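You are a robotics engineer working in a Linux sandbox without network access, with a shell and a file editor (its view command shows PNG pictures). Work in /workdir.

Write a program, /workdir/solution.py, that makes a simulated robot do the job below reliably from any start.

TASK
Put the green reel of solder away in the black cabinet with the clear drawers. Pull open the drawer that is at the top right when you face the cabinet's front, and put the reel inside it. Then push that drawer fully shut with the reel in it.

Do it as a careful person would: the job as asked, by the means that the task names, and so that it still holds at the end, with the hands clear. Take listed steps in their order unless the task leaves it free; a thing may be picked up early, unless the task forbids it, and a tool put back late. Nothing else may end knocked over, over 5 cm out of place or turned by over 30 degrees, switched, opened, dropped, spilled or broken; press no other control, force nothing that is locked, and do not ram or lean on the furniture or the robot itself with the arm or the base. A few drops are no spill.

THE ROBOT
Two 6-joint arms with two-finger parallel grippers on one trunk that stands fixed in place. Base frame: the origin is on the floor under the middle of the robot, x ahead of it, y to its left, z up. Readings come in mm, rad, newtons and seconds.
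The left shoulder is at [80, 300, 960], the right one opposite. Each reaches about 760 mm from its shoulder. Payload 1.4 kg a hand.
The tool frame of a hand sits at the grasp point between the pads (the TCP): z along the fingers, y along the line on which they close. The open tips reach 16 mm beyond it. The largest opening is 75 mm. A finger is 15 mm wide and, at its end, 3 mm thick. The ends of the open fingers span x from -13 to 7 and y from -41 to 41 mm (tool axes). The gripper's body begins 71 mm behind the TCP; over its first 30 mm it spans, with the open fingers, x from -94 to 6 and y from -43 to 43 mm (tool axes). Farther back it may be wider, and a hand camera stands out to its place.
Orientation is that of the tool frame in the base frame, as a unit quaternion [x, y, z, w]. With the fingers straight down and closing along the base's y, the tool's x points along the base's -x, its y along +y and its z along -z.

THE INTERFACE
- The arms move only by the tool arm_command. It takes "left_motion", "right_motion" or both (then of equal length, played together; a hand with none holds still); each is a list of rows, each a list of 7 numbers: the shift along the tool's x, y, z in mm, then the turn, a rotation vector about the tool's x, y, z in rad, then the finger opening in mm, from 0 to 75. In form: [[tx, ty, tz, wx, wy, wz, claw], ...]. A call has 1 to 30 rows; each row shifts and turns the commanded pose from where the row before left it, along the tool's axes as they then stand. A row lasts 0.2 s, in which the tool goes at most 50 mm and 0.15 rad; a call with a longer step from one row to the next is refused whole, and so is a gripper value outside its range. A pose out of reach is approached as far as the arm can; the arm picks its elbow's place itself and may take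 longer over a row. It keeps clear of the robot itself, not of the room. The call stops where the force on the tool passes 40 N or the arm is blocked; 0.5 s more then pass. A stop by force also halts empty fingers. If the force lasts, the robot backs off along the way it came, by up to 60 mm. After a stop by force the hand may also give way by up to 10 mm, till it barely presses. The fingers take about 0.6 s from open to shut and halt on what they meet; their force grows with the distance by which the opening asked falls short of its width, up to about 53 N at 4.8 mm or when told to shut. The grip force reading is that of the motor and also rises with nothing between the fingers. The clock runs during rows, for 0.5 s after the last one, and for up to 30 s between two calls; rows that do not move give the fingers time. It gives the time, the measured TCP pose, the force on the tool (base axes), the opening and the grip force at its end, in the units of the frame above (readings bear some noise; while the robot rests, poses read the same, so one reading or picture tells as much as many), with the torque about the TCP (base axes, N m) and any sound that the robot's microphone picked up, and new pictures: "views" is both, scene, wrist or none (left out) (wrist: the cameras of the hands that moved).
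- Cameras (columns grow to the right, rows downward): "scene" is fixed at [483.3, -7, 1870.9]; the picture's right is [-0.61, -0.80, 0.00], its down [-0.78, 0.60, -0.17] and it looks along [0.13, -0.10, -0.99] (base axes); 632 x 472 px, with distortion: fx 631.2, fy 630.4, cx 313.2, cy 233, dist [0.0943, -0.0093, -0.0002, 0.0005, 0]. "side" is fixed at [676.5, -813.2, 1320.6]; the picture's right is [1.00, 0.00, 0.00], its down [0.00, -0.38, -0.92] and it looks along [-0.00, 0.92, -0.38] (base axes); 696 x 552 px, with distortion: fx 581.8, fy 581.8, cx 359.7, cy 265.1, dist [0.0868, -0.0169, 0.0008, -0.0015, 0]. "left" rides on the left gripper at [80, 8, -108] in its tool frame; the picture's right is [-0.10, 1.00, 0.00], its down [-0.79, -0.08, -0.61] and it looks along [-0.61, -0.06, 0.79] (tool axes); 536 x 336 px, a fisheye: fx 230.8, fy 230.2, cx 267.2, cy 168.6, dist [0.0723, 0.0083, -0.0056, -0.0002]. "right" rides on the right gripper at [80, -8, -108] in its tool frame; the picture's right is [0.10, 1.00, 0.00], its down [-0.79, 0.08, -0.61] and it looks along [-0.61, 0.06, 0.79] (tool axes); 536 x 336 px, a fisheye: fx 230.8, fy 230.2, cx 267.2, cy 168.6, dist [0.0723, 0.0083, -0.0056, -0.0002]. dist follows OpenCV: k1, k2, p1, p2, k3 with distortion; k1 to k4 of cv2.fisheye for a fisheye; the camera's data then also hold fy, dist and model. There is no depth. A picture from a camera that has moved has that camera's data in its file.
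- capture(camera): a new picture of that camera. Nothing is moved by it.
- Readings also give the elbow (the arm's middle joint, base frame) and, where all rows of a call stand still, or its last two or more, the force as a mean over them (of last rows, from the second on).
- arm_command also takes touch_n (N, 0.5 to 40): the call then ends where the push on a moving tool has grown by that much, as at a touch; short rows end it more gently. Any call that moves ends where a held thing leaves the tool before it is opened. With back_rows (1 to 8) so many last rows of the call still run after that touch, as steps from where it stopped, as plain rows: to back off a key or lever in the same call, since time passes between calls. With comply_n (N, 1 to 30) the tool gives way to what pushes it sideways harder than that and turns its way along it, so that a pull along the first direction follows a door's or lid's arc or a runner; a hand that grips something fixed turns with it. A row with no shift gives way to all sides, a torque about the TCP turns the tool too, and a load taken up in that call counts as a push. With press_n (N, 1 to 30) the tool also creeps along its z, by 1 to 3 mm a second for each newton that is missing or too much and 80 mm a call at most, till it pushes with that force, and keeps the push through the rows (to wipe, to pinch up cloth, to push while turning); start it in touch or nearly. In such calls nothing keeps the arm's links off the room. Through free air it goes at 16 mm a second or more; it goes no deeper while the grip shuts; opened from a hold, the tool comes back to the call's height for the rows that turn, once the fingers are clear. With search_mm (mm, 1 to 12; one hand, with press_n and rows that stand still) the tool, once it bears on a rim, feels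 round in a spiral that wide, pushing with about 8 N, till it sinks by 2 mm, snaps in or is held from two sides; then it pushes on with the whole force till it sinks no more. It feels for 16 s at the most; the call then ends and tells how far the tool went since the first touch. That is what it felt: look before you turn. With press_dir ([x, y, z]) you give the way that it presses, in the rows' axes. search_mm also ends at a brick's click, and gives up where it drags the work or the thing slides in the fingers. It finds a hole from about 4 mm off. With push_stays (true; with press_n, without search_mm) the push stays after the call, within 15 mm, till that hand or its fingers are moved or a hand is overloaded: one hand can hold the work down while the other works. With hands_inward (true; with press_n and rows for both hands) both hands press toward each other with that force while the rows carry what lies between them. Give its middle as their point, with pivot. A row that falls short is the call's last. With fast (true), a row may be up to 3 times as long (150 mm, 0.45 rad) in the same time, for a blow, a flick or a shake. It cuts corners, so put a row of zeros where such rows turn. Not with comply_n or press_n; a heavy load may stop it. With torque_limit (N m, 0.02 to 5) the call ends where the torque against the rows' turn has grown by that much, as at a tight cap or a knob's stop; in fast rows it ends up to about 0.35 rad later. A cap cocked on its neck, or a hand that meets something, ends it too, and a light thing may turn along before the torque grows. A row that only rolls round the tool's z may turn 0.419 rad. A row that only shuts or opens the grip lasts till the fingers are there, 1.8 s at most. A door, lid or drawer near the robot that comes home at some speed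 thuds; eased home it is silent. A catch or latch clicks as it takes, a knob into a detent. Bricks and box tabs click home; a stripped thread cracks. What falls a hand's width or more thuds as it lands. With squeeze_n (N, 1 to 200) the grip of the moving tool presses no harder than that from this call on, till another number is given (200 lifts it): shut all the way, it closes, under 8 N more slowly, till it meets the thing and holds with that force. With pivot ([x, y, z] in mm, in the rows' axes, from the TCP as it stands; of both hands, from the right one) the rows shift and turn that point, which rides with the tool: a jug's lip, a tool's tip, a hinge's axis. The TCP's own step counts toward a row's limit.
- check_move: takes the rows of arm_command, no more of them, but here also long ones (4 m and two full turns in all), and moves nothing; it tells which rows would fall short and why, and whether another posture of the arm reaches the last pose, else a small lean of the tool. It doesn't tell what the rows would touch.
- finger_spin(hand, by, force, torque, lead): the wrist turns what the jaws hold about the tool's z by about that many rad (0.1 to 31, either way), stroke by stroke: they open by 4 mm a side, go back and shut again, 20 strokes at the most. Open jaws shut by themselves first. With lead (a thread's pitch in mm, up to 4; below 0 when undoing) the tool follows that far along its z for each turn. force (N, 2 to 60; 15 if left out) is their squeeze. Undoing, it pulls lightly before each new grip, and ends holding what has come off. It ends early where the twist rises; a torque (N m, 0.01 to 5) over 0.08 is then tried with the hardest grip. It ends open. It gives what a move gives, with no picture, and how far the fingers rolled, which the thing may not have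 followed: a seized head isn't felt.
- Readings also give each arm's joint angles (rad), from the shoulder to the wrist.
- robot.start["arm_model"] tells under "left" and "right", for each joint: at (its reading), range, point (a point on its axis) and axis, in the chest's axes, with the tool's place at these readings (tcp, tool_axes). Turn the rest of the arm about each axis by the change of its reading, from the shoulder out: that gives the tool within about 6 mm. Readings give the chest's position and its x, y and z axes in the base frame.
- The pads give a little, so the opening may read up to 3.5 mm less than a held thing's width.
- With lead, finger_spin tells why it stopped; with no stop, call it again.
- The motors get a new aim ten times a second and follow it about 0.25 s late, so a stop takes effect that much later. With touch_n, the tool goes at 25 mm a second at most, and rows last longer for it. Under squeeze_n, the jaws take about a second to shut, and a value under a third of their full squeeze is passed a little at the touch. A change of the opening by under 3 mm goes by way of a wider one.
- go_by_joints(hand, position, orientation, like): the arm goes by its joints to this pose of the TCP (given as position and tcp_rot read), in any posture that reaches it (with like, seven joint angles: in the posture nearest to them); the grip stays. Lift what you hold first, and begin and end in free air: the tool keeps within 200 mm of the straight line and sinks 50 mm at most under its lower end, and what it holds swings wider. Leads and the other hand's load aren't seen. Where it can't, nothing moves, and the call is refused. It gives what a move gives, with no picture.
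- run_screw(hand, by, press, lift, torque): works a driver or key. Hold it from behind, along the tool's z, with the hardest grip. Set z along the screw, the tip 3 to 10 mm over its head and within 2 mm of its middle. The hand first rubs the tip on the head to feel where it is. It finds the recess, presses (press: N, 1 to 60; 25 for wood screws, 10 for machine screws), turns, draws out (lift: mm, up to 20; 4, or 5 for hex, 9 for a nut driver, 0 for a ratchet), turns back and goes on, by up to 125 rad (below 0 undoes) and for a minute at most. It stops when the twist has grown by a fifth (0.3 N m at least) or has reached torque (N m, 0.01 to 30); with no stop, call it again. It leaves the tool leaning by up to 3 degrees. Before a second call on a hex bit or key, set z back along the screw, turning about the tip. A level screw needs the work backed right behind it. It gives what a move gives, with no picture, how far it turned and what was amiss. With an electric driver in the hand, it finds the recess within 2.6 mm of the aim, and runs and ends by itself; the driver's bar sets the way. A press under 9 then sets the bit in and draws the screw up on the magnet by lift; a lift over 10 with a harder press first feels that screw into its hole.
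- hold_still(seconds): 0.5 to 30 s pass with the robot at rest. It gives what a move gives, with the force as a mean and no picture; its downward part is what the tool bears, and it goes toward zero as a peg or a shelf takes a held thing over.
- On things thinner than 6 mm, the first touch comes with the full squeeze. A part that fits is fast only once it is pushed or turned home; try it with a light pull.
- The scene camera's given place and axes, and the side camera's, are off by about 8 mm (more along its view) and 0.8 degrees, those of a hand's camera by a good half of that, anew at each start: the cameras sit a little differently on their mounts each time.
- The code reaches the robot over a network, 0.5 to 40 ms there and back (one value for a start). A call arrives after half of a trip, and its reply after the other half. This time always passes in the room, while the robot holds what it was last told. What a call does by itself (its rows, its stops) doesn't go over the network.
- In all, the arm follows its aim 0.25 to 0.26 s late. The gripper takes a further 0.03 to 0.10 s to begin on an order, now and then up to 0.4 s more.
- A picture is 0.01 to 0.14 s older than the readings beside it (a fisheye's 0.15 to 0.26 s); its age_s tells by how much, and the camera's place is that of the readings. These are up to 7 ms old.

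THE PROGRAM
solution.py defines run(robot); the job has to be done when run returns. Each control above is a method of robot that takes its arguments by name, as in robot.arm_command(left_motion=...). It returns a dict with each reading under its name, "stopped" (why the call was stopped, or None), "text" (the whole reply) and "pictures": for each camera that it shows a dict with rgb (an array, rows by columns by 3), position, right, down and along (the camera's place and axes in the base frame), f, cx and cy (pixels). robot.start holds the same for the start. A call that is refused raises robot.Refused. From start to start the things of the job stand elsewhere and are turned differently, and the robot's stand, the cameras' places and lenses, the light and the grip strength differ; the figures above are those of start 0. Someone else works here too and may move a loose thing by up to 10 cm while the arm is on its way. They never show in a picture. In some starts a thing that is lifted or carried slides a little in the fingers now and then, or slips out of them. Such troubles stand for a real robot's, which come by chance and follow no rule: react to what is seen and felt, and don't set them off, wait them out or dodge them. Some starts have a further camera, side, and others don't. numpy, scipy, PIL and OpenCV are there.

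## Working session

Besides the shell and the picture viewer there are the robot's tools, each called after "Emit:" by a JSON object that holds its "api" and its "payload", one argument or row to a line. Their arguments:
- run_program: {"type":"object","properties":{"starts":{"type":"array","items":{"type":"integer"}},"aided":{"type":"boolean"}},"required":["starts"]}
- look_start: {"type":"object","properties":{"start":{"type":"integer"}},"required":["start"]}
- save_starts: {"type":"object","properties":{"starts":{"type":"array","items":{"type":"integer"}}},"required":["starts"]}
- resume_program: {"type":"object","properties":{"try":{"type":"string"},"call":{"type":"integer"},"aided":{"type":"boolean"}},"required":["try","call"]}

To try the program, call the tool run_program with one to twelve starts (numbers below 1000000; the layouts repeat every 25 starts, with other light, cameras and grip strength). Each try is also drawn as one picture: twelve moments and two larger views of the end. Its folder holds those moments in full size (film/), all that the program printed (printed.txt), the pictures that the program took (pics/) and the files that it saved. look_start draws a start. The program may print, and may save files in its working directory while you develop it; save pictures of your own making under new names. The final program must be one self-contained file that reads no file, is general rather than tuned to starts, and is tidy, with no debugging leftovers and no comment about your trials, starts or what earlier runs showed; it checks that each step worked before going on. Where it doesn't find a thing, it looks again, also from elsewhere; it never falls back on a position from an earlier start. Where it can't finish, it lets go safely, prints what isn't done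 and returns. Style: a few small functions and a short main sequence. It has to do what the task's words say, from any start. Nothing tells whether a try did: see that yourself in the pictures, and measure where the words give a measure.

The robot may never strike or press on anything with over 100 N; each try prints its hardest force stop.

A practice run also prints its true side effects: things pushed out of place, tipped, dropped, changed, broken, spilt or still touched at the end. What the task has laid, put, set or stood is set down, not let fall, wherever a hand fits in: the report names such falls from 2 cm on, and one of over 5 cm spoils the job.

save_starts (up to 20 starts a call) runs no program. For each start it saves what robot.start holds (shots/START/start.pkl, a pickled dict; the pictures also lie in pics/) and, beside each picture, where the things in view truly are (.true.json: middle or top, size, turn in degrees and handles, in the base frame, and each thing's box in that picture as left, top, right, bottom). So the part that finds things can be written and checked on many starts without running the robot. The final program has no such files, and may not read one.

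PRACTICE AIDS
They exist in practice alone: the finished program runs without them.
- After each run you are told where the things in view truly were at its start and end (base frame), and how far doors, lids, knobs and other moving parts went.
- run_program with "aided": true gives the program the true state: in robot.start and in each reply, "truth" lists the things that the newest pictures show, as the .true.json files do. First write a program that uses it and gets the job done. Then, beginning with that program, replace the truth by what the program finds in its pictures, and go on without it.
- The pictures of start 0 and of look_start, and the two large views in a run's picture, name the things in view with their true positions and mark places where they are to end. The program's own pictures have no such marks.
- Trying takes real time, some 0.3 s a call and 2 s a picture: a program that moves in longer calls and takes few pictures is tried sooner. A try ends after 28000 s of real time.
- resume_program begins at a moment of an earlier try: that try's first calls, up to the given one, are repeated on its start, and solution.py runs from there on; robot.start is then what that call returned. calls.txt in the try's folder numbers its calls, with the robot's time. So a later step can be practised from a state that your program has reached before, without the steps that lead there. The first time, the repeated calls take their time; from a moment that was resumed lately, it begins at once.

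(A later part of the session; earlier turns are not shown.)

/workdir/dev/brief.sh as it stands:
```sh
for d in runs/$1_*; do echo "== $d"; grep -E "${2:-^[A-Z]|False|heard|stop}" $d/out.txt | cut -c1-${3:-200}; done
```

```bash
cd /workdir && sh dev/brief.sh 028 '^(FOUND|PLAN|RAKED|PU|LAID|PICK|STOW|STICK|Not|Done)|stop|False|thud' 220; grep -B16 RAKED runs/028_*/out.txt | cut -c1-200
```

```text
== runs/028_start13
FOUND [-117.9 -107.2 -167.5] true (array([-118. , -108. , -181.5]), 0)
 t43.3 p [747.2 -82.1 946.3] [21. 90.] e50 miss [-4.9  0.5 -1.5] lag [0. 0. 0. 0. 0. 0.] f [1. 1. 0.] gap 44.1 | 0.0 ([669, -181, 754], 0) stopped in row 7 (right hand): the force on the tool changed by as much as was as
FELT True [-23.    3.5   6. ] [21.4 90. ] e50 False
FELT True [-149.5    1.8    7.3] [21.6 89.7] e101 False
PULLED True touch [-28.6   1.3   6. ]
FOUND [ -49.8  -55.  -167.5] true (array([ -46. ,  -52. , -181.5]), 0)
PLAN None
STOWED False (array([ -46. ,  -52. , -181.5]), 0)
 t168.7 p [758.  -80.3 947.5] [19. 91.] e40 miss [-6.6 -0.1  0.2] lag [0. 0. 0. 0. 0. 0.] f [-4. -1. -0.] gap 44.1 | -0.0 ([741, -125, 754], 0) stopped in row 7 (right hand): the force on the tool passed its limit at 40 
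FELT True [-12.3   5.4   6.7] [19.3 90.5] e40 False
PUSHED True
STICKS False
FOUND [ -46.9  -52.  -167.5] true (array([ -46. ,  -52. , -181.5]), 0)
PLAN ('Rake', array([13.9, 57. ]), 0, 70, array([ -31.8, -136.3,   90. ]), 13, 13, 42)
RAKED (array([ -46. ,  -52. , -181.5]), 0)
FOUND [ -46.9  -52.  -167.5] true (array([ -46. ,  -52. , -181.5]), 0)
PLAN ('Rake', array([13.9, 57. ]), 0, 70, array([ -31.8, -136.3,   90. ]), 13, 13, 42)
RAKED (array([ -46. ,  -52. , -181.5]), 0)
FOUND [ -46.9  -52.  -167.5] true (array([ -46. ,  -52. , -181.5]), 0)
PLAN ('Rake', array([13.9, 57. ]), 0, 70, array([ -31.8, -136.3,   90. ]), 13, 13, 42)
RAKED (array([ -46. ,  -52. , -181.5]), 0)
FOUND [ -46.9  -52.  -167.5] true (array([ -46. ,  -52. , -181.5]), 0)
PLAN ('Rake', array([13.9, 57. ]), 0, 70, array([ -31.8, -136.3,   90. ]), 14, 14, 42)
RAKED (array([ -46. ,  -52. , -181.5]), 0)
FOUND [ -46.9  -52.  -167.5] true (array([ -46. ,  -52. , -181.5]), 0)
PLAN ('Rake', array([13.9, 57. ]), 0, 70, array([ -31.8, -136.3,   90. ]), 14, 14, 42)
RAKED (array([ -46. ,  -52. , -181.5]), 0)
 t478.7 p [753.7 -82.6 948.3] [21. 90.] e43 miss [-3.5  1.2  0.3] lag [0. 0. 0. 0. 0. 0.] f [-4. -2.  1.] gap 44.2 | -0.0 ([741, -125, 754], 0) stopped in row 8 (right hand): the force on the tool changed by as much as w
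FELT True [-16.5   3.1   7.9] [20.8 90.4] e43 False
FELT True [-143.4    0.7    3.8] [22.6 89.5] e99 False
PULLED True touch [-22.1   0.9   7.8]
FOUND [ -46.8  -55.  -167.5] true (array([ -46. ,  -52. , -181.5]), 0)
PLAN None
STOWED False (array([ -46. ,  -52. , -181.5]), 0)
 t541.6 p [754.2 -80.9 949.1] [20. 91.] e43 miss [-5.3 -1.3  0.6] lag [0. 0. 0. 0. 0. 0.] f [-5. -0.  0.] gap 43.7 | -0.0 ([741, -125, 754], 0) stopped in row 7 (right hand): the force on the tool changed by as much as w
FELT True [-16.1   4.7   8.7] [20.2 90.6] e43 False
PUSHED True
STICKS False
FOUND [ -46.9  -52.  -167.5] true (array([ -46. ,  -52. , -181.5]), 0)
PLAN ('Rake', array([13.9, 57. ]), 0, 70, array([ -31.8, -136.3,   90. ]), 13, 13, 42)
RAKED (array([ -46. ,  -52. , -181.5]), 0)
FOUND [ -46.9  -52.  -167.5] true (array([ -46. ,  -52. , -181.5]), 0)
PLAN ('Rake', array([13.9, 57. ]), 0, 70, array([ -31.8, -136.3,   90. ]), 14, 14, 42)
RAKED (array([ -46. ,  -52. , -181.5]), 0)
FOUND [ -46.9  -52.  -167.5] true (array([ -46. ,  -52. , -181.5]), 0)
PLAN ('Rake', array([13.9, 57. ]), 0, 70, array([ -31.8, -136.3,   90. ]), 14, 14, 42)
RAKED (array([ -46. ,  -52. , -181.5]), 0)
FOUND [ -46.9  -52.  -167.5] true (array([ -46. ,  -52. , -181.5]), 0)
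PLAN ('Rake', array([13.9, 57. ]), 0, 70, array([ -31.8, -136.3,   90. ]), 14, 14, 42)
RAKED (array([ -46. ,  -52. , -181.5]), 0)
FOUND [ -46.9  -52.  -167.5] true (array([ -46. ,  -52. , -181.5]), 0)
PLAN ('Rake', array([13.9, 57. ]), 0, 70, array([ -31.8, -136.3,   90. ]), 13, 13, 42)
RAKED (array([ -46. ,  -52. , -181.5]), 0)
 t849.0 p [754.7 -83.2 946. ] [20. 91.] e45 miss [-3.3  0.8  0.8] lag [0. 0. 0. 0. 0. 0.] f [-6. -2.  0.] gap 43.7 | -0.0 ([741, -125, 754], 0) stopped in row 9 (right hand): the force on the tool changed by as much as w
FELT True [-15.6   2.4   5.6] [20.4 90.7] e45 False
FELT True [-143.3    3.2    4.7] [22.6 89.3] e99 False
PULLED True touch [-21.2   0.2   5.5]
FOUND [ -46.8  -55.  -167.5] true (array([ -46. ,  -52. , -181.5]), 0)
PLAN None
STOWED False (array([ -46. ,  -52. , -181.5]), 0)
 t912.0 p [754.6 -80.3 947.6] [20. 91.] e43 miss [-5.9  0.8 -1. ] lag [0. 0. 0. 0. 0. 0.] f [-8. -2.  0.] gap 43.5 | -0.0 ([741, -125, 754], 0) stopped in row 8 (right hand): the force on the tool passed its limit at 40 
FELT True [-15.6   5.4   7. ] [19.7 90.7] e43 False
PUSHED True
STICKS False
FOUND [ -46.9  -52.  -167.5] true (array([ -46. ,  -52. , -181.5]), 0)
PLAN ('Rake', array([13.9, 57. ]), 0, 70, array([ -31.8, -136.3,   90. ]), 13, 13, 42)
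RAKED (array([ -46. ,  -52. , -181.5]), 0)
FOUND [ -46.9  -52.  -167.5] true (array([ -46. ,  -52. , -181.5]), 0)
PLAN ('Rake', array([13.9, 57. ]), 0, 70, array([ -31.8, -136.3,   90. ]), 14, 14, 42)
RAKED (array([ -46. ,  -52. , -181.5]), 0)
FOUND [ -46.9  -52.  -167.5] true (array([ -46. ,  -52. , -181.5]), 0)
PLAN ('Rake', array([13.9, 57. ]), 0, 70, array([ -31.8, -136.3,   90. ]), 14, 14, 42)
RAKED (array([ -45. ,  -52. , -181.5]), 0)
FOUND [ -46.9  -52.  -167.5] true (array([ -45. ,  -52. , -181.5]), 0)
PLAN ('Rake', array([13.9, 57. ]), 0, 70, array([ -31.8, -136.3,   90. ]), 14, 14, 42)
RAKED (array([ -45. ,  -52. , -181.5]), 0)
FOUND [ -46.9  -52.  -167.5] true (array([ -45. ,  -52. , -181.5]), 0)
PLAN ('Rake', array([13.9, 57. ]), 0, 70, array([ -31.8, -136.3,   90. ]), 13, 13, 42)
RAKED (array([ -45. ,  -52. , -181.5]), 0)
Not done: the reel could not be put into the drawer.
 t193.9 p [ 429.5 -399.5 1048.7] [-0. 51.] e108 miss [-0.5  0.5  3.7] lag [-0.2 -0.3  0.6 -0.6 -0.4 -0.5] f [4. 0. 2.] gap 70.0 | -0.0 ([741, -125, 754], 0) 
FOUND [ -46.9  -52.  -167.5] true (array([ -46. ,  -52. , -181.5]), 0)
PLAN ('Rake', array([13.9, 57. ]), 0, 70, array([ -31.8, -136.3,   90. ]), 13, 13, 42)
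 t205.1 p [ 691.4 -318.  1012.9] [14. 59.] e44 miss [-0.9 -1.9 -2. ] lag [ 0.2  0.6 -0.2 -0.1 -0.3 -0.3] f [-0. -0.  1.] gap 70.0 | -0.0 ([741, -125, 754], 0) 
 t209.6 p [ 693.8 -316.4  874.9] [14. 58.] e63 miss [ 1.5 -0.3 -0. ] lag [ 0.2  0.6  0.1  0.5  0.5 -0.3] f [-1.  0.  2.] gap 70.0 | -0.0 ([741, -125, 754], 0) 
reel 53 True 0.89 0.89 shift [ -9.9 -14.3  18.2] offset [-27.  -14.4  35.6] twist [-4.7 -1.6  0. ] p [ 683.9 -330.7  893.1]
 t213.9 p [ 707.2 -255.4  836.4] [14. 57.] e54 miss [ 0.5 -0.7  2. ] lag [ 0.1  0.9 -0.4 -0.6  0.2  0.8] f [-6. -1.  1.] gap 70.0 | -0.0 ([741, -125, 754], 0) 
reel 55 True 0.88 0.89 shift [  0.4  -3.4 -12.8] offset [-26.6 -17.8  22.8] twist [-2.3 -1.7 -0. ] p [ 707.6 -258.8  823.6]
 t217.5 p [ 714.5 -219.1  809.7] [14. 57.] e46 miss [-0.1  1.5 -2.2] lag [ 0.1  0.3  0.2  0.1  0.7 -0.2] f [-6. -1.  2.] gap 70.0 | -0.0 ([741, -125, 754], 0) 
reel 57 True 0.84 0.89 shift [ 1.2  2.9 -3.5] offset [-25.4 -14.9  19.3] twist [-1.5 -1.9 -0.1] p [ 715.7 -216.2  806.2]
 t221.1 p [ 725.5 -179.3  794.8] [14. 57.] e30 miss [1.4 0.4 3.9] lag [ 0.1  0.6  0.7 -0.5 -0.1  0.1] f [ 1. -0.  1.] gap 70.0 | -0.0 ([741, -125, 754], 0) 
 t224.1 p [ 738.3 -176.3  787.4] [14. 62.] e28 miss [14.2  3.4 -3.5] lag [-0.  -2.8  2.   6.   0.1 -0.1] f [ 7. -0.  1.] gap 70.0 | -0.0 ([741, -125, 754], 0) 
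 t227.9 p [ 733.5 -205.6  796.3] [17. 67.] e50 miss [10.9 37.8  8.9] lag [-2.7 -6.   3.7 11.9  0.7 -4.3] f [-0.  6.  8.] gap 70.0 | -0.0 ([741, -125, 754], 0) 
 t231.7 p [ 697.1 -239.3  792.3] [15. 57.] e58 miss [-36.4 -33.7 -79. ] lag [-0.7 -7.5 -4.7 10.8 -0.2 -0.6] f [-1. -0. -2.] gap 70.0 | -0.0 ([741, -125, 754], 0) 
 t236.2 p [ 686.9 -250.4  912.3] [13. 56.] e57 miss [-21.6  -3.5  -7.6] lag [ -0.6   0.6 -19.4  18.   -0.3  -0.3] f [-2.  0. -2.] gap 70.0 | -0.0 ([741, -125, 754], 0) 
 t241.0 p [ 707.5 -247.3 1059.4] [14. 69.] e41 miss [-1.  -0.4 -0.5] lag [-0.1  0.8 -0.2 -0.2 -0.3  0.5] f [-3. -0. -2.] gap 70.0 | -0.0 ([741, -125, 754], 0) 
RAKED (array([ -46. ,  -52. , -181.5]), 0)
--
FOUND [ -46.9  -52.  -167.5] true (array([ -46. ,  -52. , -181.5]), 0)
PLAN ('Rake', array([13.9, 57. ]), 0, 70, array([ -31.8, -136.3,   90. ]), 13, 13, 42)
 t258.8 p [ 690.8 -316.2 1011.5] [14. 59.] e44 miss [-1.5 -0.1 -3.4] lag [-0.   0.7 -0.6 -0.  -0.6  0.1] f [-16.   0.  -4.] gap 70.0 | -0.0 ([741, -125, 754], 0) 
 t263.2 p [ 693.3 -315.4  876. ] [14. 58.] e63 miss [1.  0.7 1.1] lag [ 0.1  0.8  0.3  0.2  0.5 -0.3] f [ 0. -0.  1.] gap 70.0 | -0.0 ([741, -125, 754], 0) 
reel 68 True 0.86 0.89 shift [ -9.9 -13.6  17.7] offset [-27.  -13.7  35.1] twist [-4.6 -1.7  0. ] p [ 683.4 -329.   893.7]
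 t267.4 p [ 707.4 -255.3  834. ] [14. 57.] e53 miss [ 0.8 -0.6 -0.4] lag [ 0.1  0.3  0.6 -1.3  0.3  0.6] f [-6. -0.  1.] gap 70.0 | -0.0 ([741, -125, 754], 0) 
reel 70 True 0.91 0.91 shift [  0.7  -3.6 -11.9] offset [-26.3 -17.3  23.2] twist [-2.6 -1.6 -0. ] p [ 708.1 -258.9  822.1]
 t270.9 p [ 712.5 -220.3  811.1] [14. 57.] e48 miss [-2.   0.3 -0.8] lag [ 0.2  1.2 -1.4  0.8  0.5 -0.3] f [-8. -1.  2.] gap 70.0 | -0.0 ([741, -125, 754], 0) 
reel 72 True 0.82 0.91 shift [ 0.7  2.6 -3. ] offset [-25.6 -14.8  20.2] twist [-1.9 -1.9 -0.1] p [ 713.2 -217.8  808.1]
 t274.6 p [ 727.8 -180.4  798.8] [14. 58.] e30 miss [ 3.7 -0.6  7.9] lag [0.2 0.9 0.4 0.3 0.3 0.3] f [3. 1. 2.] gap 70.0 | -0.0 ([741, -125, 754], 0) 
 t277.2 p [ 725.3 -179.2  789.2] [14. 58.] e32 miss [ 1.2  0.6 -1.7] lag [-0.   0.7 -0.4  1.2 -0.2 -0.1] f [-2. -1.  2.] gap 70.0 | -0.0 ([741, -125, 754], 0) 
 t280.1 p [ 737.1 -174.9  787. ] [14. 62.] e29 miss [13.   4.9 -3.9] lag [-0.  -2.3  3.5  3.4  0.2 -0.2] f [-4. -1.  6.] gap 70.0 | -0.0 ([741, -125, 754], 0) 
 t283.9 p [ 731.8 -207.   797.2] [17. 67.] e51 miss [10.4 35.  10.2] lag [-2.6 -5.5  4.8  9.4  0.8 -3.5] f [-3.  5.  8.] gap 70.0 | -0.0 ([741, -125, 754], 0) 
 t287.8 p [ 699.3 -239.   795.8] [15. 57.] e57 miss [-32.5 -32.  -76.4] lag [-0.6 -7.8 -1.5  7.2  0.2 -0.2] f [ 6.  1. -3.] gap 70.0 | -0.0 ([741, -125, 754], 0) 
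 t292.3 p [ 692.7 -248.7  913.6] [13. 56.] e53 miss [-15.7  -1.8  -6.3] lag [ -0.6  -1.9 -11.8  11.7  -0.3  -0.3] f [-10.  -0.  -2.] gap 70.0 | -0.0 ([741, -125, 754], 0) 
 t297.1 p [ 707.2 -248.3 1058.8] [14. 69.] e42 miss [-1.2 -1.4 -1.1] lag [ 0.   0.9 -1.4  0.8  0.1  0.7] f [7. 0. 2.] gap 70.0 | -0.0 ([741, -125, 754], 0) 
RAKED (array([ -46. ,  -52. , -181.5]), 0)
 t303.2 p [ 429.9 -398.1 1048.7] [ 0. 51.] e109 miss [-0.1  1.9  3.7] lag [-0.1  0.1 -0.4  1.3  0.1 -0.8] f [ 5. -0.  1.] gap 70.0 | -0.0 ([741, -125, 754], 0) 
FOUND [ -46.9  -52.  -167.5] true (array([ -46. ,  -52. , -181.5]), 0)
PLAN ('Rake', array([13.9, 57. ]), 0, 70, array([ -31.8, -136.3,   90. ]), 13, 13, 42)
 t314.1 p [ 691.2 -319.9 1012.3] [14. 59.] e44 miss [-1.1 -3.8 -2.6] lag [ 0.3  0.6 -0.3 -0.  -0.4  0. ] f [-8.  0. -2.] gap 70.0 | -0.0 ([741, -125, 754], 0) 
 t318.6 p [ 693.3 -315.2  876.5] [14. 57.] e63 miss [1.  0.9 1.6] lag [ 0.1  0.6  0.7 -0.3  0.5 -0.3] f [ 0. -1.  2.] gap 70.0 | -0.0 ([741, -125, 754], 0) 
reel 84 True 0.79 0.91 shift [ -9.2 -15.2  11.5] offset [-26.3 -15.2  28.8] twist [-3.2 -1.9 -0. ] p [ 684.1 -330.3  887.9]
 t322.7 p [ 708.1 -253.6  834.2] [14. 57.] e53 miss [ 1.5  1.1 -0.1] lag [-0.1  0.3  0.2 -0.3  0.2  0.3] f [-10.  -1.   2.] gap 70.0 | -0.0 ([741, -125, 754], 0) 
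reel 86 True 0.89 0.91 shift [-0.1 -1.1 -3.5] offset [-26.4 -16.3  25.3] twist [-3.1 -1.6 -0. ] p [ 708.  -254.7  830.7]
 t326.0 p [ 713.1 -220.7  811.8] [14. 56.] e47 miss [-1.4 -0.1 -0.1] lag [ 0.2  0.9 -0.5 -0.   0.3  0.2] f [-7. -2.  1.] gap 70.0 | -0.0 ([741, -125, 754], 0) 
reel 88 True 0.82 0.91 shift [ 0.9  1.1 -5.5] offset [-25.5 -15.2  19.8] twist [-1.8 -1.8 -0.1] p [ 714.  -219.6  806.3]
 t329.6 p [ 725.3 -179.7  792. ] [14. 57.] e31 miss [1.2 0.  1.1] lag [ 0.1  0.5  0.2  0.2  0.1 -0.1] f [-6. -2.  2.] gap 70.0 | -0.0 ([741, -125, 754], 0) 
 t332.6 p [ 737.3 -175.5  786.9] [14. 61.] e27 miss [13.2  4.2 -4. ] lag [-0.1 -2.7  2.9  4.6  0.2  0. ] f [-1. -0.  4.] gap 70.0 | -0.0 ([741, -125, 754], 0) 
 t336.4 p [ 732.2 -214.4  795. ] [16. 66.] e50 miss [10.6 28.2  8.1] lag [-2.2 -5.6  3.7 10.8  0.7 -3.3] f [-8.  2.  9.] gap 70.0 | -0.0 ([741, -125, 754], 0) 
 t340.2 p [ 699.3 -240.4  799.2] [15. 57.] e58 miss [-32.9 -26.  -70.8] lag [-0.5 -6.8 -4.1 10.1  0.1 -0.5] f [ 5.  0. -2.] gap 70.0 | -0.0 ([741, -125, 754], 0) 
 t344.7 p [ 687.7 -248.5  911.1] [13. 56.] e58 miss [-20.7  -1.6  -8.8] lag [ -0.7   0.8 -18.5  17.3  -0.1  -0.4] f [-2.  0. -3.] gap 70.0 | -0.0 ([741, -125, 754], 0) 
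 t349.6 p [ 708.3 -247.8 1060. ] [14. 69.] e40 miss [-0.1 -0.9  0.1] lag [-0.1  0.3  0.8 -0.8 -0.2  0.6] f [-1. -0. -1.] gap 70.0 | -0.0 ([741, -125, 754], 0) 
RAKED (array([ -46. ,  -52. , -181.5]), 0)
 t355.7 p [ 429.3 -399.1 1049. ] [ 0. 51.] e108 miss [-0.7  0.9  4. ] lag [ 0.2 -0.   0.1  1.1  0.5 -0.7] f [ 4. -0.  2.] gap 70.0 | -0.0 ([741, -125, 754], 0) 
FOUND [ -46.9  -52.  -167.5] true (array([ -46. ,  -52. , -181.5]), 0)
PLAN ('Rake', array([13.9, 57. ]), 0, 70, array([ -31.8, -136.3,   90. ]), 14, 14, 42)
 t366.8 p [ 691.8 -317.4 1013.3] [14. 60.] e44 miss [-0.5 -1.3 -1.6] lag [ 0.2  0.7 -0.3  0.1 -0.4  0.1] f [-5.  1. -1.] gap 70.0 | -0.0 ([741, -125, 754], 0) 
 t371.3 p [ 693.2 -315.2  875.7] [14. 57.] e63 miss [0.9 0.9 0.8] lag [-0.   0.9 -0.   0.1  0.1 -0.3] f [-1. -0.  2.] gap 70.0 | -0.0 ([741, -125, 754], 0) 
reel 99 True 0.91 0.91 shift [-10.4 -13.   20. ] offset [-27.5 -13.   37.3] twist [-5.1 -1.6  0. ] p [ 682.8 -328.1  895.6]
 t375.6 p [ 707.7 -255.8  834.8] [14. 57.] e53 miss [ 1.1 -1.1  0.4] lag [ 0.2  0.4  0.5 -1.2  0.4  0.5] f [-2. -0.  2.] gap 70.0 | -0.0 ([741, -125, 754], 0) 
reel 101 True 0.88 0.91 shift [ -0.3  -5.  -12.5] offset [-27.8 -18.1  24.8] twist [-3.3 -1.3 -0. ] p [ 707.4 -260.9  822.3]
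 t379.2 p [ 712.1 -220.   809.2] [15. 56.] e47 miss [-2.5  0.7 -2.6] lag [ 0.2  0.7 -0.9  0.3  0.8  0.2] f [-10.  -2.   2.] gap 70.0 | -0.0 ([741, -125, 754], 0) 
reel 103 True 0.86 0.91 shift [ 1.8  2.7 -4.2] offset [-26.  -15.4  20.6] twist [-2.  -1.9 -0. ] p [ 713.9 -217.3  805. ]
 t382.8 p [ 727.1 -180.1  795.2] [14. 58.] e29 miss [ 3.  -0.4  4.3] lag [ 0.1  0.5  0.7  0.3  0.1 -0. ] f [4. 1. 0.] gap 70.0 | -0.0 ([741, -125, 754], 0) 
 t385.7 p [ 738.6 -175.8  787.2] [14. 62.] e26 miss [14.5  3.9 -3.7] lag [-0.1 -3.2  3.   4.8  0.2 -0.4] f [-6. -2.  5.] gap 70.0 | -0.0 ([741, -125, 754], 0) 
 t389.6 p [ 736.6 -215.   804.9] [16. 67.] e49 miss [13.7 27.9 17.7] lag [-2.1 -4.8  3.  11.4  0.4 -3.4] f [-11.   4.  11.] gap 70.0 | -0.0 ([741, -125, 754], 0) 
 t393.4 p [ 702.2 -240.4  801.9] [14. 57.] e55 miss [-34.4 -25.4 -78. ] lag [-0.6 -6.5 -4.4  9.8 -0.2 -0.4] f [ 6.  0. -3.] gap 70.0 | -0.0 ([741, -125, 754], 0) 
 t397.9 p [ 690.6 -246.6  919. ] [14. 57.] e55 miss [-17.9   0.3  -0.9] lag [ -0.9   0.4 -16.5  15.2  -0.7  -0.5] f [-9.  0. -2.] gap 70.0 | -0.0 ([741, -125, 754], 0) 
 t402.7 p [ 707.6 -248.5 1057.1] [14. 69.] e43 miss [-0.9 -1.6 -2.8] lag [ 0.1  1.2 -1.9  1.1 -0.3  0.5] f [-5.  0. -2.] gap 70.0 | -0.0 ([741, -125, 754], 0) 
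RAKED (array([ -46. ,  -52. , -181.5]), 0)
 t408.8 p [ 429.1 -399.7 1046.5] [-0. 51.] e109 miss [-0.9  0.3  1.5] lag [ 0.2  0.2 -0.5  1.6  0.4 -0.6] f [ 4. -0.  1.] gap 70.0 | -0.0 ([741, -125, 754], 0) 
< truncated lines 152-230 >
...754], 0) 
 t755.7 p [ 738.2 -176.8  786.2] [14. 61.] e25 miss [14.1  2.9 -4.7] lag [ 0.  -2.3  2.5  5.4  0.2 -0.2] f [-0. -0.  4.] gap 69.8 | -0.0 ([741, -125, 754], 0) 
 t759.6 p [ 732.6 -216.5  793.1] [16. 66.] e48 miss [10.1 27.4  6.9] lag [-2.  -4.   1.3 12.3  0.2 -3.4] f [-8.  4.  8.] gap 69.8 | -0.0 ([741, -125, 754], 0) 
 t763.5 p [ 702.1 -239.4  801.7] [15. 57.] e55 miss [-30.5 -22.9 -66.4] lag [-0.7 -5.4 -5.8 11.5 -0.4 -0.4] f [ 4.  0. -1.] gap 69.8 | -0.0 ([741, -125, 754], 0) 
 t767.8 p [ 686.9 -250.   913.3] [13. 56.] e57 miss [-21.6  -3.2  -6.6] lag [ -0.6   2.6 -20.9  18.8  -0.4  -0.6] f [ 5.  0. -1.] gap 69.8 | -0.0 ([741, -125, 754], 0) 
 t772.6 p [ 707.5 -247.1 1061.7] [14. 69.] e39 miss [-1.  -0.3  1.8] lag [-0.1  0.5  0.8 -1.  -0.6  0.6] f [-6.  0. -2.] gap 69.8 | -0.0 ([741, -125, 754], 0) 
RAKED (array([ -46. ,  -52. , -181.5]), 0)
 t778.8 p [ 430.9 -399.  1044.8] [ 0. 51.] e109 miss [ 0.9  1.  -0.2] lag [ 0.  -0.4 -0.6  2.   0.4 -0.8] f [2. 1. 0.] gap 69.8 | -0.0 ([741, -125, 754], 0) 
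FOUND [ -46.9  -52.  -167.5] true (array([ -46. ,  -52. , -181.5]), 0)
PLAN ('Rake', array([13.9, 57. ]), 0, 70, array([ -31.8, -136.3,   90. ]), 13, 13, 42)
 t789.6 p [ 690.2 -317.5 1009.4] [14. 59.] e44 miss [-2.1 -1.4 -5.5] lag [ 0.2  0.8 -1.  -0.  -0.3  0.3] f [-8.  0. -2.] gap 69.8 | -0.0 ([741, -125, 754], 0) 
 t794.1 p [ 695.1 -314.9  878.8] [14. 58.] e63 miss [2.8 1.2 3.9] lag [ 0.   0.7  0.9  0.1  0.6 -0.3] f [ 0. -0.  2.] gap 69.8 | -0.0 ([741, -125, 754], 0) 
reel 226 True 0.84 0.95 shift [-10.4 -11.8  22.3] offset [-27.5 -11.8  39.7] twist [-5.8 -1.5  0. ] p [ 684.7 -326.6  901.1]
 t798.5 p [ 708.3 -255.5  835.2] [14. 57.] e54 miss [ 1.7 -0.8  0.8] lag [ 0.1  0.5  0.2 -0.7 -0.1  0.4] f [-10.  -1.   3.] gap 69.8 | -0.0 ([741, -125, 754], 0) 
reel 228 True 0.96 0.96 shift [  0.7  -6.4 -13.8] offset [-26.8 -18.2  25.9] twist [-3.  -1.5 -0. ] p [ 709.  -261.9  821.4]
 t802.0 p [ 712.9 -219.8  810.1] [14. 57.] e47 miss [-1.7  0.8 -1.8] lag [ 0.2  0.7 -0.5  0.   0.6 -0.2] f [-9. -1.  1.] gap 69.8 | -0.0 ([741, -125, 754], 0) 
reel 230 True 0.88 0.96 shift [ 0.5  2.8 -5.7] offset [-26.3 -15.4  20.1] twist [-2.  -2.  -0.1] p [ 713.4 -217.   804.3]
 t805.6 p [ 725.1 -180.3  791.7] [14. 57.] e27 miss [ 1.  -0.6  0.9] lag [ 0.  -0.4  2.4 -1.5 -0.   0.2] f [7. 1. 1.] gap 69.8 | -0.0 ([741, -125, 754], 0) 
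 t808.5 p [ 737.6 -176.2  786.8] [14. 61.] e26 miss [13.5  3.5 -4. ] lag [-0.  -1.7  0.   7.3  0.2 -0.4] f [-5. -1.  5.] gap 69.8 | -0.0 ([741, -125, 754], 0) 
 t812.4 p [ 732.5 -216.8  792.8] [16. 66.] e48 miss [10.6 26.5  6. ] lag [-1.9 -4.7  1.7 11.6  0.9 -3.5] f [-13.   3.   9.] gap 69.8 | -0.0 ([741, -125, 754], 0) 
 t816.4 p [ 701.2 -240.6  799.8] [14. 56.] e55 miss [-31.3 -23.8 -68. ] lag [-0.5 -5.8 -5.9 11.1 -0.1 -0.4] f [ 0.  0. -1.] gap 69.8 | -0.0 ([741, -125, 754], 0) 
 t820.9 p [ 687.5 -248.2  913.7] [14. 56.] e57 miss [-20.9  -1.4  -6.1] lag [ -0.5   1.8 -20.3  18.   -0.1  -0.6] f [ 9.  1. -1.] gap 69.8 | -0.0 ([741, -125, 754], 0) 
 t825.7 p [ 708.5 -247.5 1053.6] [14. 68.] e40 miss [ 0.1 -0.7 -6.2] lag [-0.1  0.2 -0.2  0.  -0.5  0.6] f [-3.  2. -2.] gap 69.8 | -0.0 ([741, -125, 754], 0) 
RAKED (array([ -46. ,  -52. , -181.5]), 0)
--
 t936.9 p [ 430.3 -399.9 1048.9] [-0. 51.] e108 miss [0.3 0.1 3.9] lag [-0.1 -0.4  0.6 -0.5 -0.2 -0.3] f [ 3. -1.  2.] gap 70.1 | -0.0 ([741, -125, 754], 0) 
FOUND [ -46.9  -52.  -167.5] true (array([ -46. ,  -52. , -181.5]), 0)
PLAN ('Rake', array([13.9, 57. ]), 0, 70, array([ -31.8, -136.3,   90. ]), 13, 13, 42)
 t947.8 p [ 690.2 -317.6 1011.6] [14. 59.] e44 miss [-2.1 -1.5 -3.3] lag [ 0.2  0.8 -0.8  0.1 -0.3 -0.1] f [-10.   1.  -3.] gap 70.1 | -0.0 ([741, -125, 754], 0) 
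 t952.3 p [ 695.2 -316.1  877.8] [14. 58.] e63 miss [ 2.9 -0.   2.9] lag [ 0.1  0.4  1.3 -0.5  0.4 -0.2] f [-0. -0.  2.] gap 70.1 | -0.0 ([741, -125, 754], 0) 
reel 279 True 0.91 0.91 shift [-10.6 -13.1  19.5] offset [-27.7 -13.2  36.9] twist [-4.9 -1.6  0. ] p [ 684.6 -329.2  897.3]
 t956.7 p [ 705.8 -256.2  833.8] [14. 57.] e54 miss [-0.8 -1.5 -0.6] lag [ 0.2  1.  -1.   0.   0.3  0.7] f [-8. -0.  2.] gap 70.1 | -0.0 ([741, -125, 754], 0) 
reel 281 True 0.88 0.91 shift [ -0.2  -5.4 -11.6] offset [-27.9 -18.6  25.2] twist [-3.3 -1.3 -0. ] p [ 705.6 -261.6  822.1]
 t960.2 p [ 715.2 -219.2  812.3] [14. 57.] e45 miss [0.6 1.5 0.4] lag [-0.   0.2  0.8 -0.8  0.3 -0.1] f [-3. -0.  1.] gap 70.1 | -0.0 ([741, -125, 754], 0) 
reel 283 True 0.82 0.91 shift [ 1.8  3.6 -5.7] offset [-26.1 -14.9  19.5] twist [-1.7 -2.  -0.1] p [ 717.  -215.5  806.6]
 t963.6 p [ 726.2 -179.4  796. ] [14. 58.] e30 miss [2.1 0.3 5.1] lag [ 0.2  1.1 -0.1  0.5  0.2 -0.3] f [4. 1. 0.] gap 70.1 | -0.0 ([741, -125, 754], 0) 
 t966.5 p [ 737.7 -175.3  786.4] [14. 62.] e27 miss [13.6  4.4 -4.5] lag [-0.1 -3.3  2.5  5.3  0.1 -0.1] f [2. 0. 3.] gap 70.1 | -0.0 ([741, -125, 754], 0) 
 t970.4 p [ 732.5 -210.3  795.9] [17. 67.] e50 miss [10.5 32.1  9.5] lag [-2.3 -5.6  2.7 12.   0.6 -3.6] f [-8.  4. 10.] gap 70.1 | -0.0 ([741, -125, 754], 0) 
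 t974.2 p [ 698.6 -239.1  796.5] [15. 57.] e58 miss [-33.9 -28.8 -74.4] lag [-0.6 -6.9 -5.3 11.3 -0.2 -0.1] f [ 8.  1. -4.] gap 70.1 | -0.0 ([741, -125, 754], 0) 
 t978.8 p [ 687.2 -249.4  911.1] [13. 56.] e56 miss [-21.3  -2.6  -8.8] lag [ -0.7   0.9 -19.4  17.5  -0.4  -0.4] f [-12.  -1.  -2.] gap 70.1 | -0.0 ([741, -125, 754], 0) 
 t983.6 p [ 707.3 -247.2 1062.6] [14. 69.] e41 miss [-1.2 -0.4  2.7] lag [ 0.   1.3 -1.1  0.6  0.1  0.6] f [-1.  1.  0.] gap 70.1 | -0.0 ([741, -125, 754], 0) 
RAKED (array([ -46. ,  -52. , -181.5]), 0)
 t989.7 p [ 428.6 -397.3 1047.7] [-0. 51.] e109 miss [-1.4  2.7  2.7] lag [-0.3  0.2  0.   0.8 -0.2 -0.8] f [4. 0. 2.] gap 70.1 | -0.0 ([741, -125, 754], 0) 
FOUND [ -46.9  -52.  -167.5] true (array([ -46. ,  -52. , -181.5]), 0)
PLAN ('Rake', array([13.9, 57. ]), 0, 70, array([ -31.8, -136.3,   90. ]), 14, 14, 42)
 t1000.6 p [ 691.  -319.3 1015.7] [14. 60.] e44 miss [-1.3 -3.2  0.8] lag [ 0.3  1.  -0.7  0.3 -0.3  0. ] f [-5.  1. -1.] gap 70.1 | -0.0 ([741, -125, 754], 0) 
 t1005.3 p [ 691.8 -315.   870.8] [14. 57.] e63 miss [-0.5  1.1 -4.1] lag [ 0.1  0.2  0.7 -0.5  0.5 -0.3] f [-5. -0.  2.] gap 70.1 | -0.0 ([741, -125, 754], 0) 
reel 294 True 0.88 0.91 shift [-11.6 -15.3  20.5] offset [-28.7 -15.4  37.9] twist [-5.1 -1.4  0. ] p [ 680.2 -330.3  891.3]
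 t1009.5 p [ 709.9 -255.1  838.6] [14. 58.] e53 miss [ 3.3 -0.4  4.2] lag [ 0.1  0.8  0.1 -0.3  0.   0.5] f [-7. -1.  1.] gap 70.1 | -0.0 ([741, -125, 754], 0) 
reel 296 True 0.91 0.91 shift [  1.5  -2.2 -14.1] offset [-27.2 -17.6  23.8] twist [-2.8 -1.3 -0. ] p [ 711.4 -257.3  824.5]
 t1012.8 p [ 714.6 -220.7  811.8] [14. 57.] e47 miss [ 0.  -0.1 -0.1] lag [ 0.1  0.5  0.1 -0.2  0.5 -0.1] f [-12.  -2.   2.] gap 70.1 | -0.0 ([741, -125, 754], 0) 
reel 298 True 0.89 0.91 shift [ 0.5  2.2 -2.8] offset [-26.8 -15.4  21. ] twist [-2.1 -1.7 -0.1] p [ 715.  -218.5  809. ]
 t1016.3 p [ 726.4 -179.6  794.6] [14. 57.] e28 miss [2.3 0.1 3.7] lag [ 0.1  0.1  1.8 -0.7  0.1  0.2] f [5. 0. 1.] gap 70.1 | -0.0 ([741, -125, 754], 0) 
 t1019.3 p [ 737.4 -175.5  787.7] [14. 61.] e26 miss [13.3  4.2 -3.2] lag [-0.1 -2.5  1.6  5.7  0.2 -0.3] f [-3. -1.  4.] gap 70.1 | -0.0 ([741, -125, 754], 0) 
 t1023.1 p [ 734.5 -211.1  800.9] [17. 67.] e49 miss [12.8 31.5 13.2] lag [-2.3 -4.9  2.2 12.3  0.9 -3.8] f [-4.  6.  8.] gap 70.1 | -0.0 ([741, -125, 754], 0) 
 t1026.9 p [ 700.9 -239.2  799.7] [15. 57.] e56 miss [-33.6 -28.1 -76.2] lag [-0.6 -6.7 -4.8 10.4  0.1 -0.5] f [ 3.  0. -2.] gap 70.1 | -0.0 ([741, -125, 754], 0) 
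 t1031.4 p [ 689.4 -249.9  917.4] [13. 57.] e57 miss [-19.   -3.1  -2.5] lag [ -0.6   0.7 -18.6  17.   -0.1  -0.5] f [-4.  0. -2.] gap 70.1 | -0.0 ([741, -125, 754], 0) 
 t1036.2 p [ 707.5 -246.6 1059.7] [14. 69.] e41 miss [-0.9  0.2 -0.2] lag [-0.2  0.6  0.1 -0.4 -0.4  0.2] f [1. 1. 1.] gap 70.1 | -0.0 ([741, -125, 754], 0) 
RAKED (array([ -46. ,  -52. , -181.5]), 0)
 t1042.3 p [ 430.2 -399.8 1047.1] [ 0. 51.] e109 miss [0.2 0.2 2.1] lag [ 0.2 -0.2 -0.2  1.5  0.4 -0.4] f [ 4. -0.  1.] gap 70.1 | -0.0 ([741, -125, 754], 0) 
FOUND [ -46.9  -52.  -167.5] true (array([ -46. ,  -52. , -181.5]), 0)
PLAN ('Rake', array([13.9, 57. ]), 0, 70, array([ -31.8, -136.3,   90. ]), 14, 14, 42)
 t1053.3 p [ 691.3 -319.6 1011.5] [13. 59.] e44 miss [-1.  -3.5 -3.4] lag [ 0.2  0.7 -0.7  0.2 -0.7  0.2] f [-8.  0. -2.] gap 70.1 | -0.0 ([741, -125, 754], 0) 
 t1057.8 p [ 692.8 -313.6  875.7] [14. 57.] e63 miss [0.5 2.5 0.8] lag [-0.   0.7  0.3 -0.1  0.5 -0.3] f [-1.  0.  2.] gap 70.1 | -0.0 ([741, -125, 754], 0) 
reel 309 True 0.88 0.91 shift [-10.4 -14.2  18.1] offset [-27.5 -14.2  35.5] twist [-4.7 -1.5  0. ] p [ 682.4 -327.7  893.8]
 t1061.9 p [ 707.  -256.4  834.5] [14. 57.] e53 miss [ 0.4 -1.7  0.1] lag [ 0.4  0.5  0.6 -1.6  0.6  0.7] f [-7. -1.  1.] gap 70.1 | -0.0 ([741, -125, 754], 0) 
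reel 311 True 0.86 0.91 shift [ -0.7  -4.1 -10. ] offset [-28.2 -18.4  25.5] twist [-3.4 -1.5 -0. ] p [ 706.3 -260.6  824.5]
 t1065.5 p [ 715.3 -220.   812. ] [14. 57.] e45 miss [0.7 0.7 0.1] lag [ 0.1  0.3  0.3  0.2  0.3 -0.2] f [-8. -0.  0.] gap 70.1 | -0.0 ([741, -125, 754], 0) 
reel 313 True 0.82 0.91 shift [ 1.9  3.6 -5.7] offset [-26.3 -14.8  19.8] twist [-1.8 -2.  -0. ] p [ 717.2 -216.4  806.3]
 t1069.0 p [ 726.3 -179.1  796.5] [14. 58.] e30 miss [2.2 0.6 5.6] lag [ 0.1  1.3 -0.6  0.9  0.2 -0.1] f [4. 1. 2.] gap 70.1 | -0.0 ([741, -125, 754], 0) 
 t1072.0 p [ 737.4 -175.   787.1] [14. 62.] e27 miss [13.3  4.7 -3.8] lag [-0.1 -2.9  2.1  5.5  0.1  0. ] f [1. 1. 3.] gap 70.1 | -0.0 ([742, -125, 754], 0) 
 t1075.8 p [ 732.1 -215.4  795.6] [16. 67.] e50 miss [10.4 26.7  8.5] lag [-2.  -5.5  3.1 11.   0.4 -3.5] f [-7.  3.  9.] gap 70.1 | -0.0 ([742, -125, 754], 0) 
 t1079.6 p [ 699.4 -239.5  799.3] [14. 57.] e58 miss [-32.7 -24.1 -71.3] lag [-0.6 -6.9 -4.6 10.3 -0.4 -0.2] f [ 5.  0. -2.] gap 70.1 | -0.0 ([742, -125, 754], 0) 
 t1084.0 p [ 688.3 -247.8  911.5] [14. 56.] e55 miss [-20.2  -0.9  -8.4] lag [ -0.8   0.5 -17.7  16.   -0.7  -0.4] f [-7.  0. -2.] gap 70.1 | -0.0 ([742, -125, 754], 0) 
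 t1088.9 p [ 707.4 -247.8 1060. ] [14. 69.] e41 miss [-1.1 -0.9  0.1] lag [-0.   1.4 -1.5  0.9 -0.2  0.5] f [-11.  -0.  -5.] gap 70.1 | -0.0 ([742, -125, 754], 0) 
RAKED (array([ -45. ,  -52. , -181.5]), 0)
 t1095.0 p [ 428.7 -398.6 1049.2] [-0. 52.] e109 miss [-1.3  1.4  4.2] lag [ 0.   0.5 -0.3  1.5  0.  -0.9] f [3. 1. 1.] gap 70.1 | -0.0 ([742, -125, 754], 0) 
FOUND [ -46.9  -52.  -167.5] true (array([ -45. ,  -52. , -181.5]), 0)
PLAN ('Rake', array([13.9, 57. ]), 0, 70, array([ -31.8, -136.3,   90. ]), 14, 14, 42)
 t1105.8 p [ 690.  -317.3 1010.3] [14. 59.] e45 miss [-2.3 -1.2 -4.6] lag [ 0.2  0.9 -1.3  0.3 -0.1  0.1] f [-14.   1.  -3.] gap 70.1 | -0.0 ([742, -125, 754], 0) 
 t1110.3 p [ 694.3 -314.8  878.6] [14. 58.] e63 miss [2.  1.3 3.7] lag [ 0.   0.8  0.7 -0.   0.2 -0.5] f [-1. -1.  2.] gap 70.1 | -0.0 ([742, -125, 754], 0) 
reel 324 True 0.91 0.91 shift [-10.7 -12.8  20.3] offset [-27.8 -12.9  37.6] twist [-5.3 -1.7  0. ] p [ 683.6 -327.6  898.8]
 t1114.6 p [ 706.6 -255.7  832.7] [14. 57.] e53 miss [-0.  -1.  -1.7] lag [ 0.1  0.6 -0.1 -0.8  0.   0.6] f [-6.  0.  1.] gap 70.1 | -0.0 ([742, -125, 754], 0) 
reel 326 True 0.86 0.91 shift [  0.4  -5.  -14.6] offset [-27.4 -17.9  23.1] twist [-2.6 -1.4 -0. ] p [ 707.  -260.7  818.2]
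 t1118.1 p [ 715.3 -220.4  812.5] [14. 57.] e45 miss [0.7 0.2 0.6] lag [ 0.1  0.4  0.6 -0.5  0.6 -0.1] f [-8. -1.  2.] gap 70.1 | -0.0 ([742, -125, 754], 0) 
reel 328 True 0.84 0.91 shift [ 0.2  2.2 -2.1] offset [-27.2 -15.7  21. ] twist [-2.3 -1.8 -0. ] p [ 715.5 -218.2  810.4]
 t1121.7 p [ 726.1 -179.5  794.8] [14. 58.] e29 miss [2.  0.2 3.9] lag [ 0.3  0.9 -0.3  0.7  0.4  0.1] f [4. 1. 1.] gap 70.1 | -0.0 ([742, -125, 754], 0) 
 t1124.7 p [ 739.9 -174.9  788.5] [14. 63.] e27 miss [15.8  4.8 -2.4] lag [-0.1 -2.9  1.7  7.   0.1 -0.3] f [-9. -2.  5.] gap 70.1 | -0.0 ([742, -125, 754], 0) 
 t1128.6 p [ 730.4 -216.5  795.5] [17. 66.] e50 miss [ 6.2 25.5  7. ] lag [-2.  -4.8  2.4 10.5  0.5 -3.1] f [-13.   2.   9.] gap 70.1 | -0.0 ([742, -125, 754], 0) 
 t1132.4 p [ 700.9 -238.9  802.5] [15. 57.] e56 miss [-29.5 -22.4 -68. ] lag [-0.7 -6.4 -4.6 10.2 -0.3 -0.4] f [10.  1. -4.] gap 70.1 | -0.0 ([742, -125, 754], 0) 
 t1136.7 p [ 688.  -248.8  910.7] [13. 56.] e56 miss [-20.5  -1.9  -9.2] lag [ -0.8   0.9 -18.5  16.7  -0.4  -0.3] f [-0.  0. -1.] gap 70.1 | -0.0 ([742, -125, 754], 0) 
 t1141.5 p [ 708.4 -246.8 1067.2] [14. 69.] e37 miss [-0.1  0.1  7.3] lag [-0.1 -0.2  3.1 -2.2 -0.2  0.4] f [0. 2. 0.] gap 70.1 | -0.0 ([742, -125, 754], 0) 
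RAKED (array([ -45. ,  -52. , -181.5]), 0)
 t1147.6 p [ 428.5 -397.8 1043.7] [ 0. 51.] e110 miss [-1.5  2.2 -1.3] lag [-0.2  0.3 -1.2  1.9 -0.1 -0.9] f [ 3. -1.  0.] gap 70.1 | -0.0 ([742, -125, 754], 0) 
FOUND [ -46.9  -52.  -167.5] true (array([ -45. ,  -52. , -181.5]), 0)
PLAN ('Rake', array([13.9, 57. ]), 0, 70, array([ -31.8, -136.3,   90. ]), 13, 13, 42)
 t1158.2 p [ 692.1 -317.8 1013.3] [14. 59.] e44 miss [-0.2 -1.7 -1.6] lag [ 0.2  0.4 -0.1 -0.1 -0.7  0.1] f [-12.   1.  -2.] gap 70.1 | -0.0 ([742, -125, 754], 0) 
 t1162.6 p [ 693.6 -316.2  877. ] [14. 57.] e63 miss [ 1.3 -0.1  2.1] lag [ 0.1  0.8  0.8 -0.3  0.6 -0.3] f [-0. -1.  2.] gap 70.1 | -0.0 ([742, -125, 754], 0) 
reel 339 True 0.86 0.91 shift [-10.3 -14.4  15.8] offset [-27.4 -14.5  33.2] twist [-4.1 -1.9 -0. ] p [ 683.3 -330.6  892.8]
 t1166.8 p [ 707.6 -254.8  833.7] [14. 57.] e53 miss [ 0.9 -0.1 -0.7] lag [ 0.1  0.4 -0.2 -0.3  0.2  0.8] f [-8.  0.  1.] gap 70.1 | -0.0 ([742, -125, 754], 0) 
reel 341 True 0.89 0.91 shift [-0.1 -3.4 -8.9] offset [-27.5 -17.9  24.3] twist [-2.8 -1.5 -0. ] p [ 707.5 -258.2  824.8]
 t1170.1 p [ 712.8 -221.   810.7] [14. 56.] e47 miss [-1.8 -0.4 -1.2] lag [ 0.3  1.  -0.9  0.2  0.8 -0.1] f [-8. -1.  1.] gap 70.1 | -0.0 ([742, -125, 754], 0) 
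reel 343 True 0.88 0.91 shift [ 0.9  2.6 -3.7] offset [-26.6 -15.3  20.6] twist [-2.1 -1.8 -0. ] p [ 713.7 -218.4  807. ]
 t1173.6 p [ 725.3 -179.8  791.1] [14. 57.] e27 miss [ 1.2 -0.1  0.2] lag [ 0.1 -0.7  2.8 -1.7  0.2  0. ] f [8. 1. 0.] gap 70.1 | -0.0 ([742, -125, 754], 0) 
 t1176.6 p [ 739.3 -176.   787.2] [14. 61.] e23 miss [15.2  3.7 -3.7] lag [ 0.  -3.2  3.6  5.3  0.1 -0.1] f [ 0. -0.  4.] gap 70.1 | -0.0 ([742, -125, 754], 0) 
 t1180.4 p [ 742.2 -208.8  817.5] [16. 69.] e47 miss [18.6 34.3 30.3] lag [-2.4 -3.6  2.5 13.7  0.4 -4.1] f [-10.   4.  11.] gap 70.1 | -0.0 ([742, -125, 754], 0) 
 t1184.2 p [ 704.1 -237.7  802.3] [15. 57.] e54 miss [-38.1 -28.9 -90.2] lag [-0.7 -5.5 -6.4 12.  -0.2 -0.7] f [ 9.  1. -3.] gap 70.1 | -0.0 ([742, -125, 754], 0) 
 t1188.4 p [ 686.8 -248.6  914.9] [13. 56.] e57 miss [-21.6  -1.8  -5. ] lag [ -0.9   1.7 -20.4  18.2  -0.4  -0.6] f [ 1.  1. -2.] gap 70.1 | -0.0 ([742, -125, 754], 0) 
 t1193.2 p [ 707.1 -248.7 1060.6] [14. 69.] e41 miss [-1.3 -1.9  0.7] lag [-0.   0.8 -0.3 -0.2 -0.3  0.6] f [-8. -0. -2.] gap 70.1 | -0.0 ([742, -125, 754], 0) 
RAKED (array([ -45. ,  -52. , -181.5]), 0)
```

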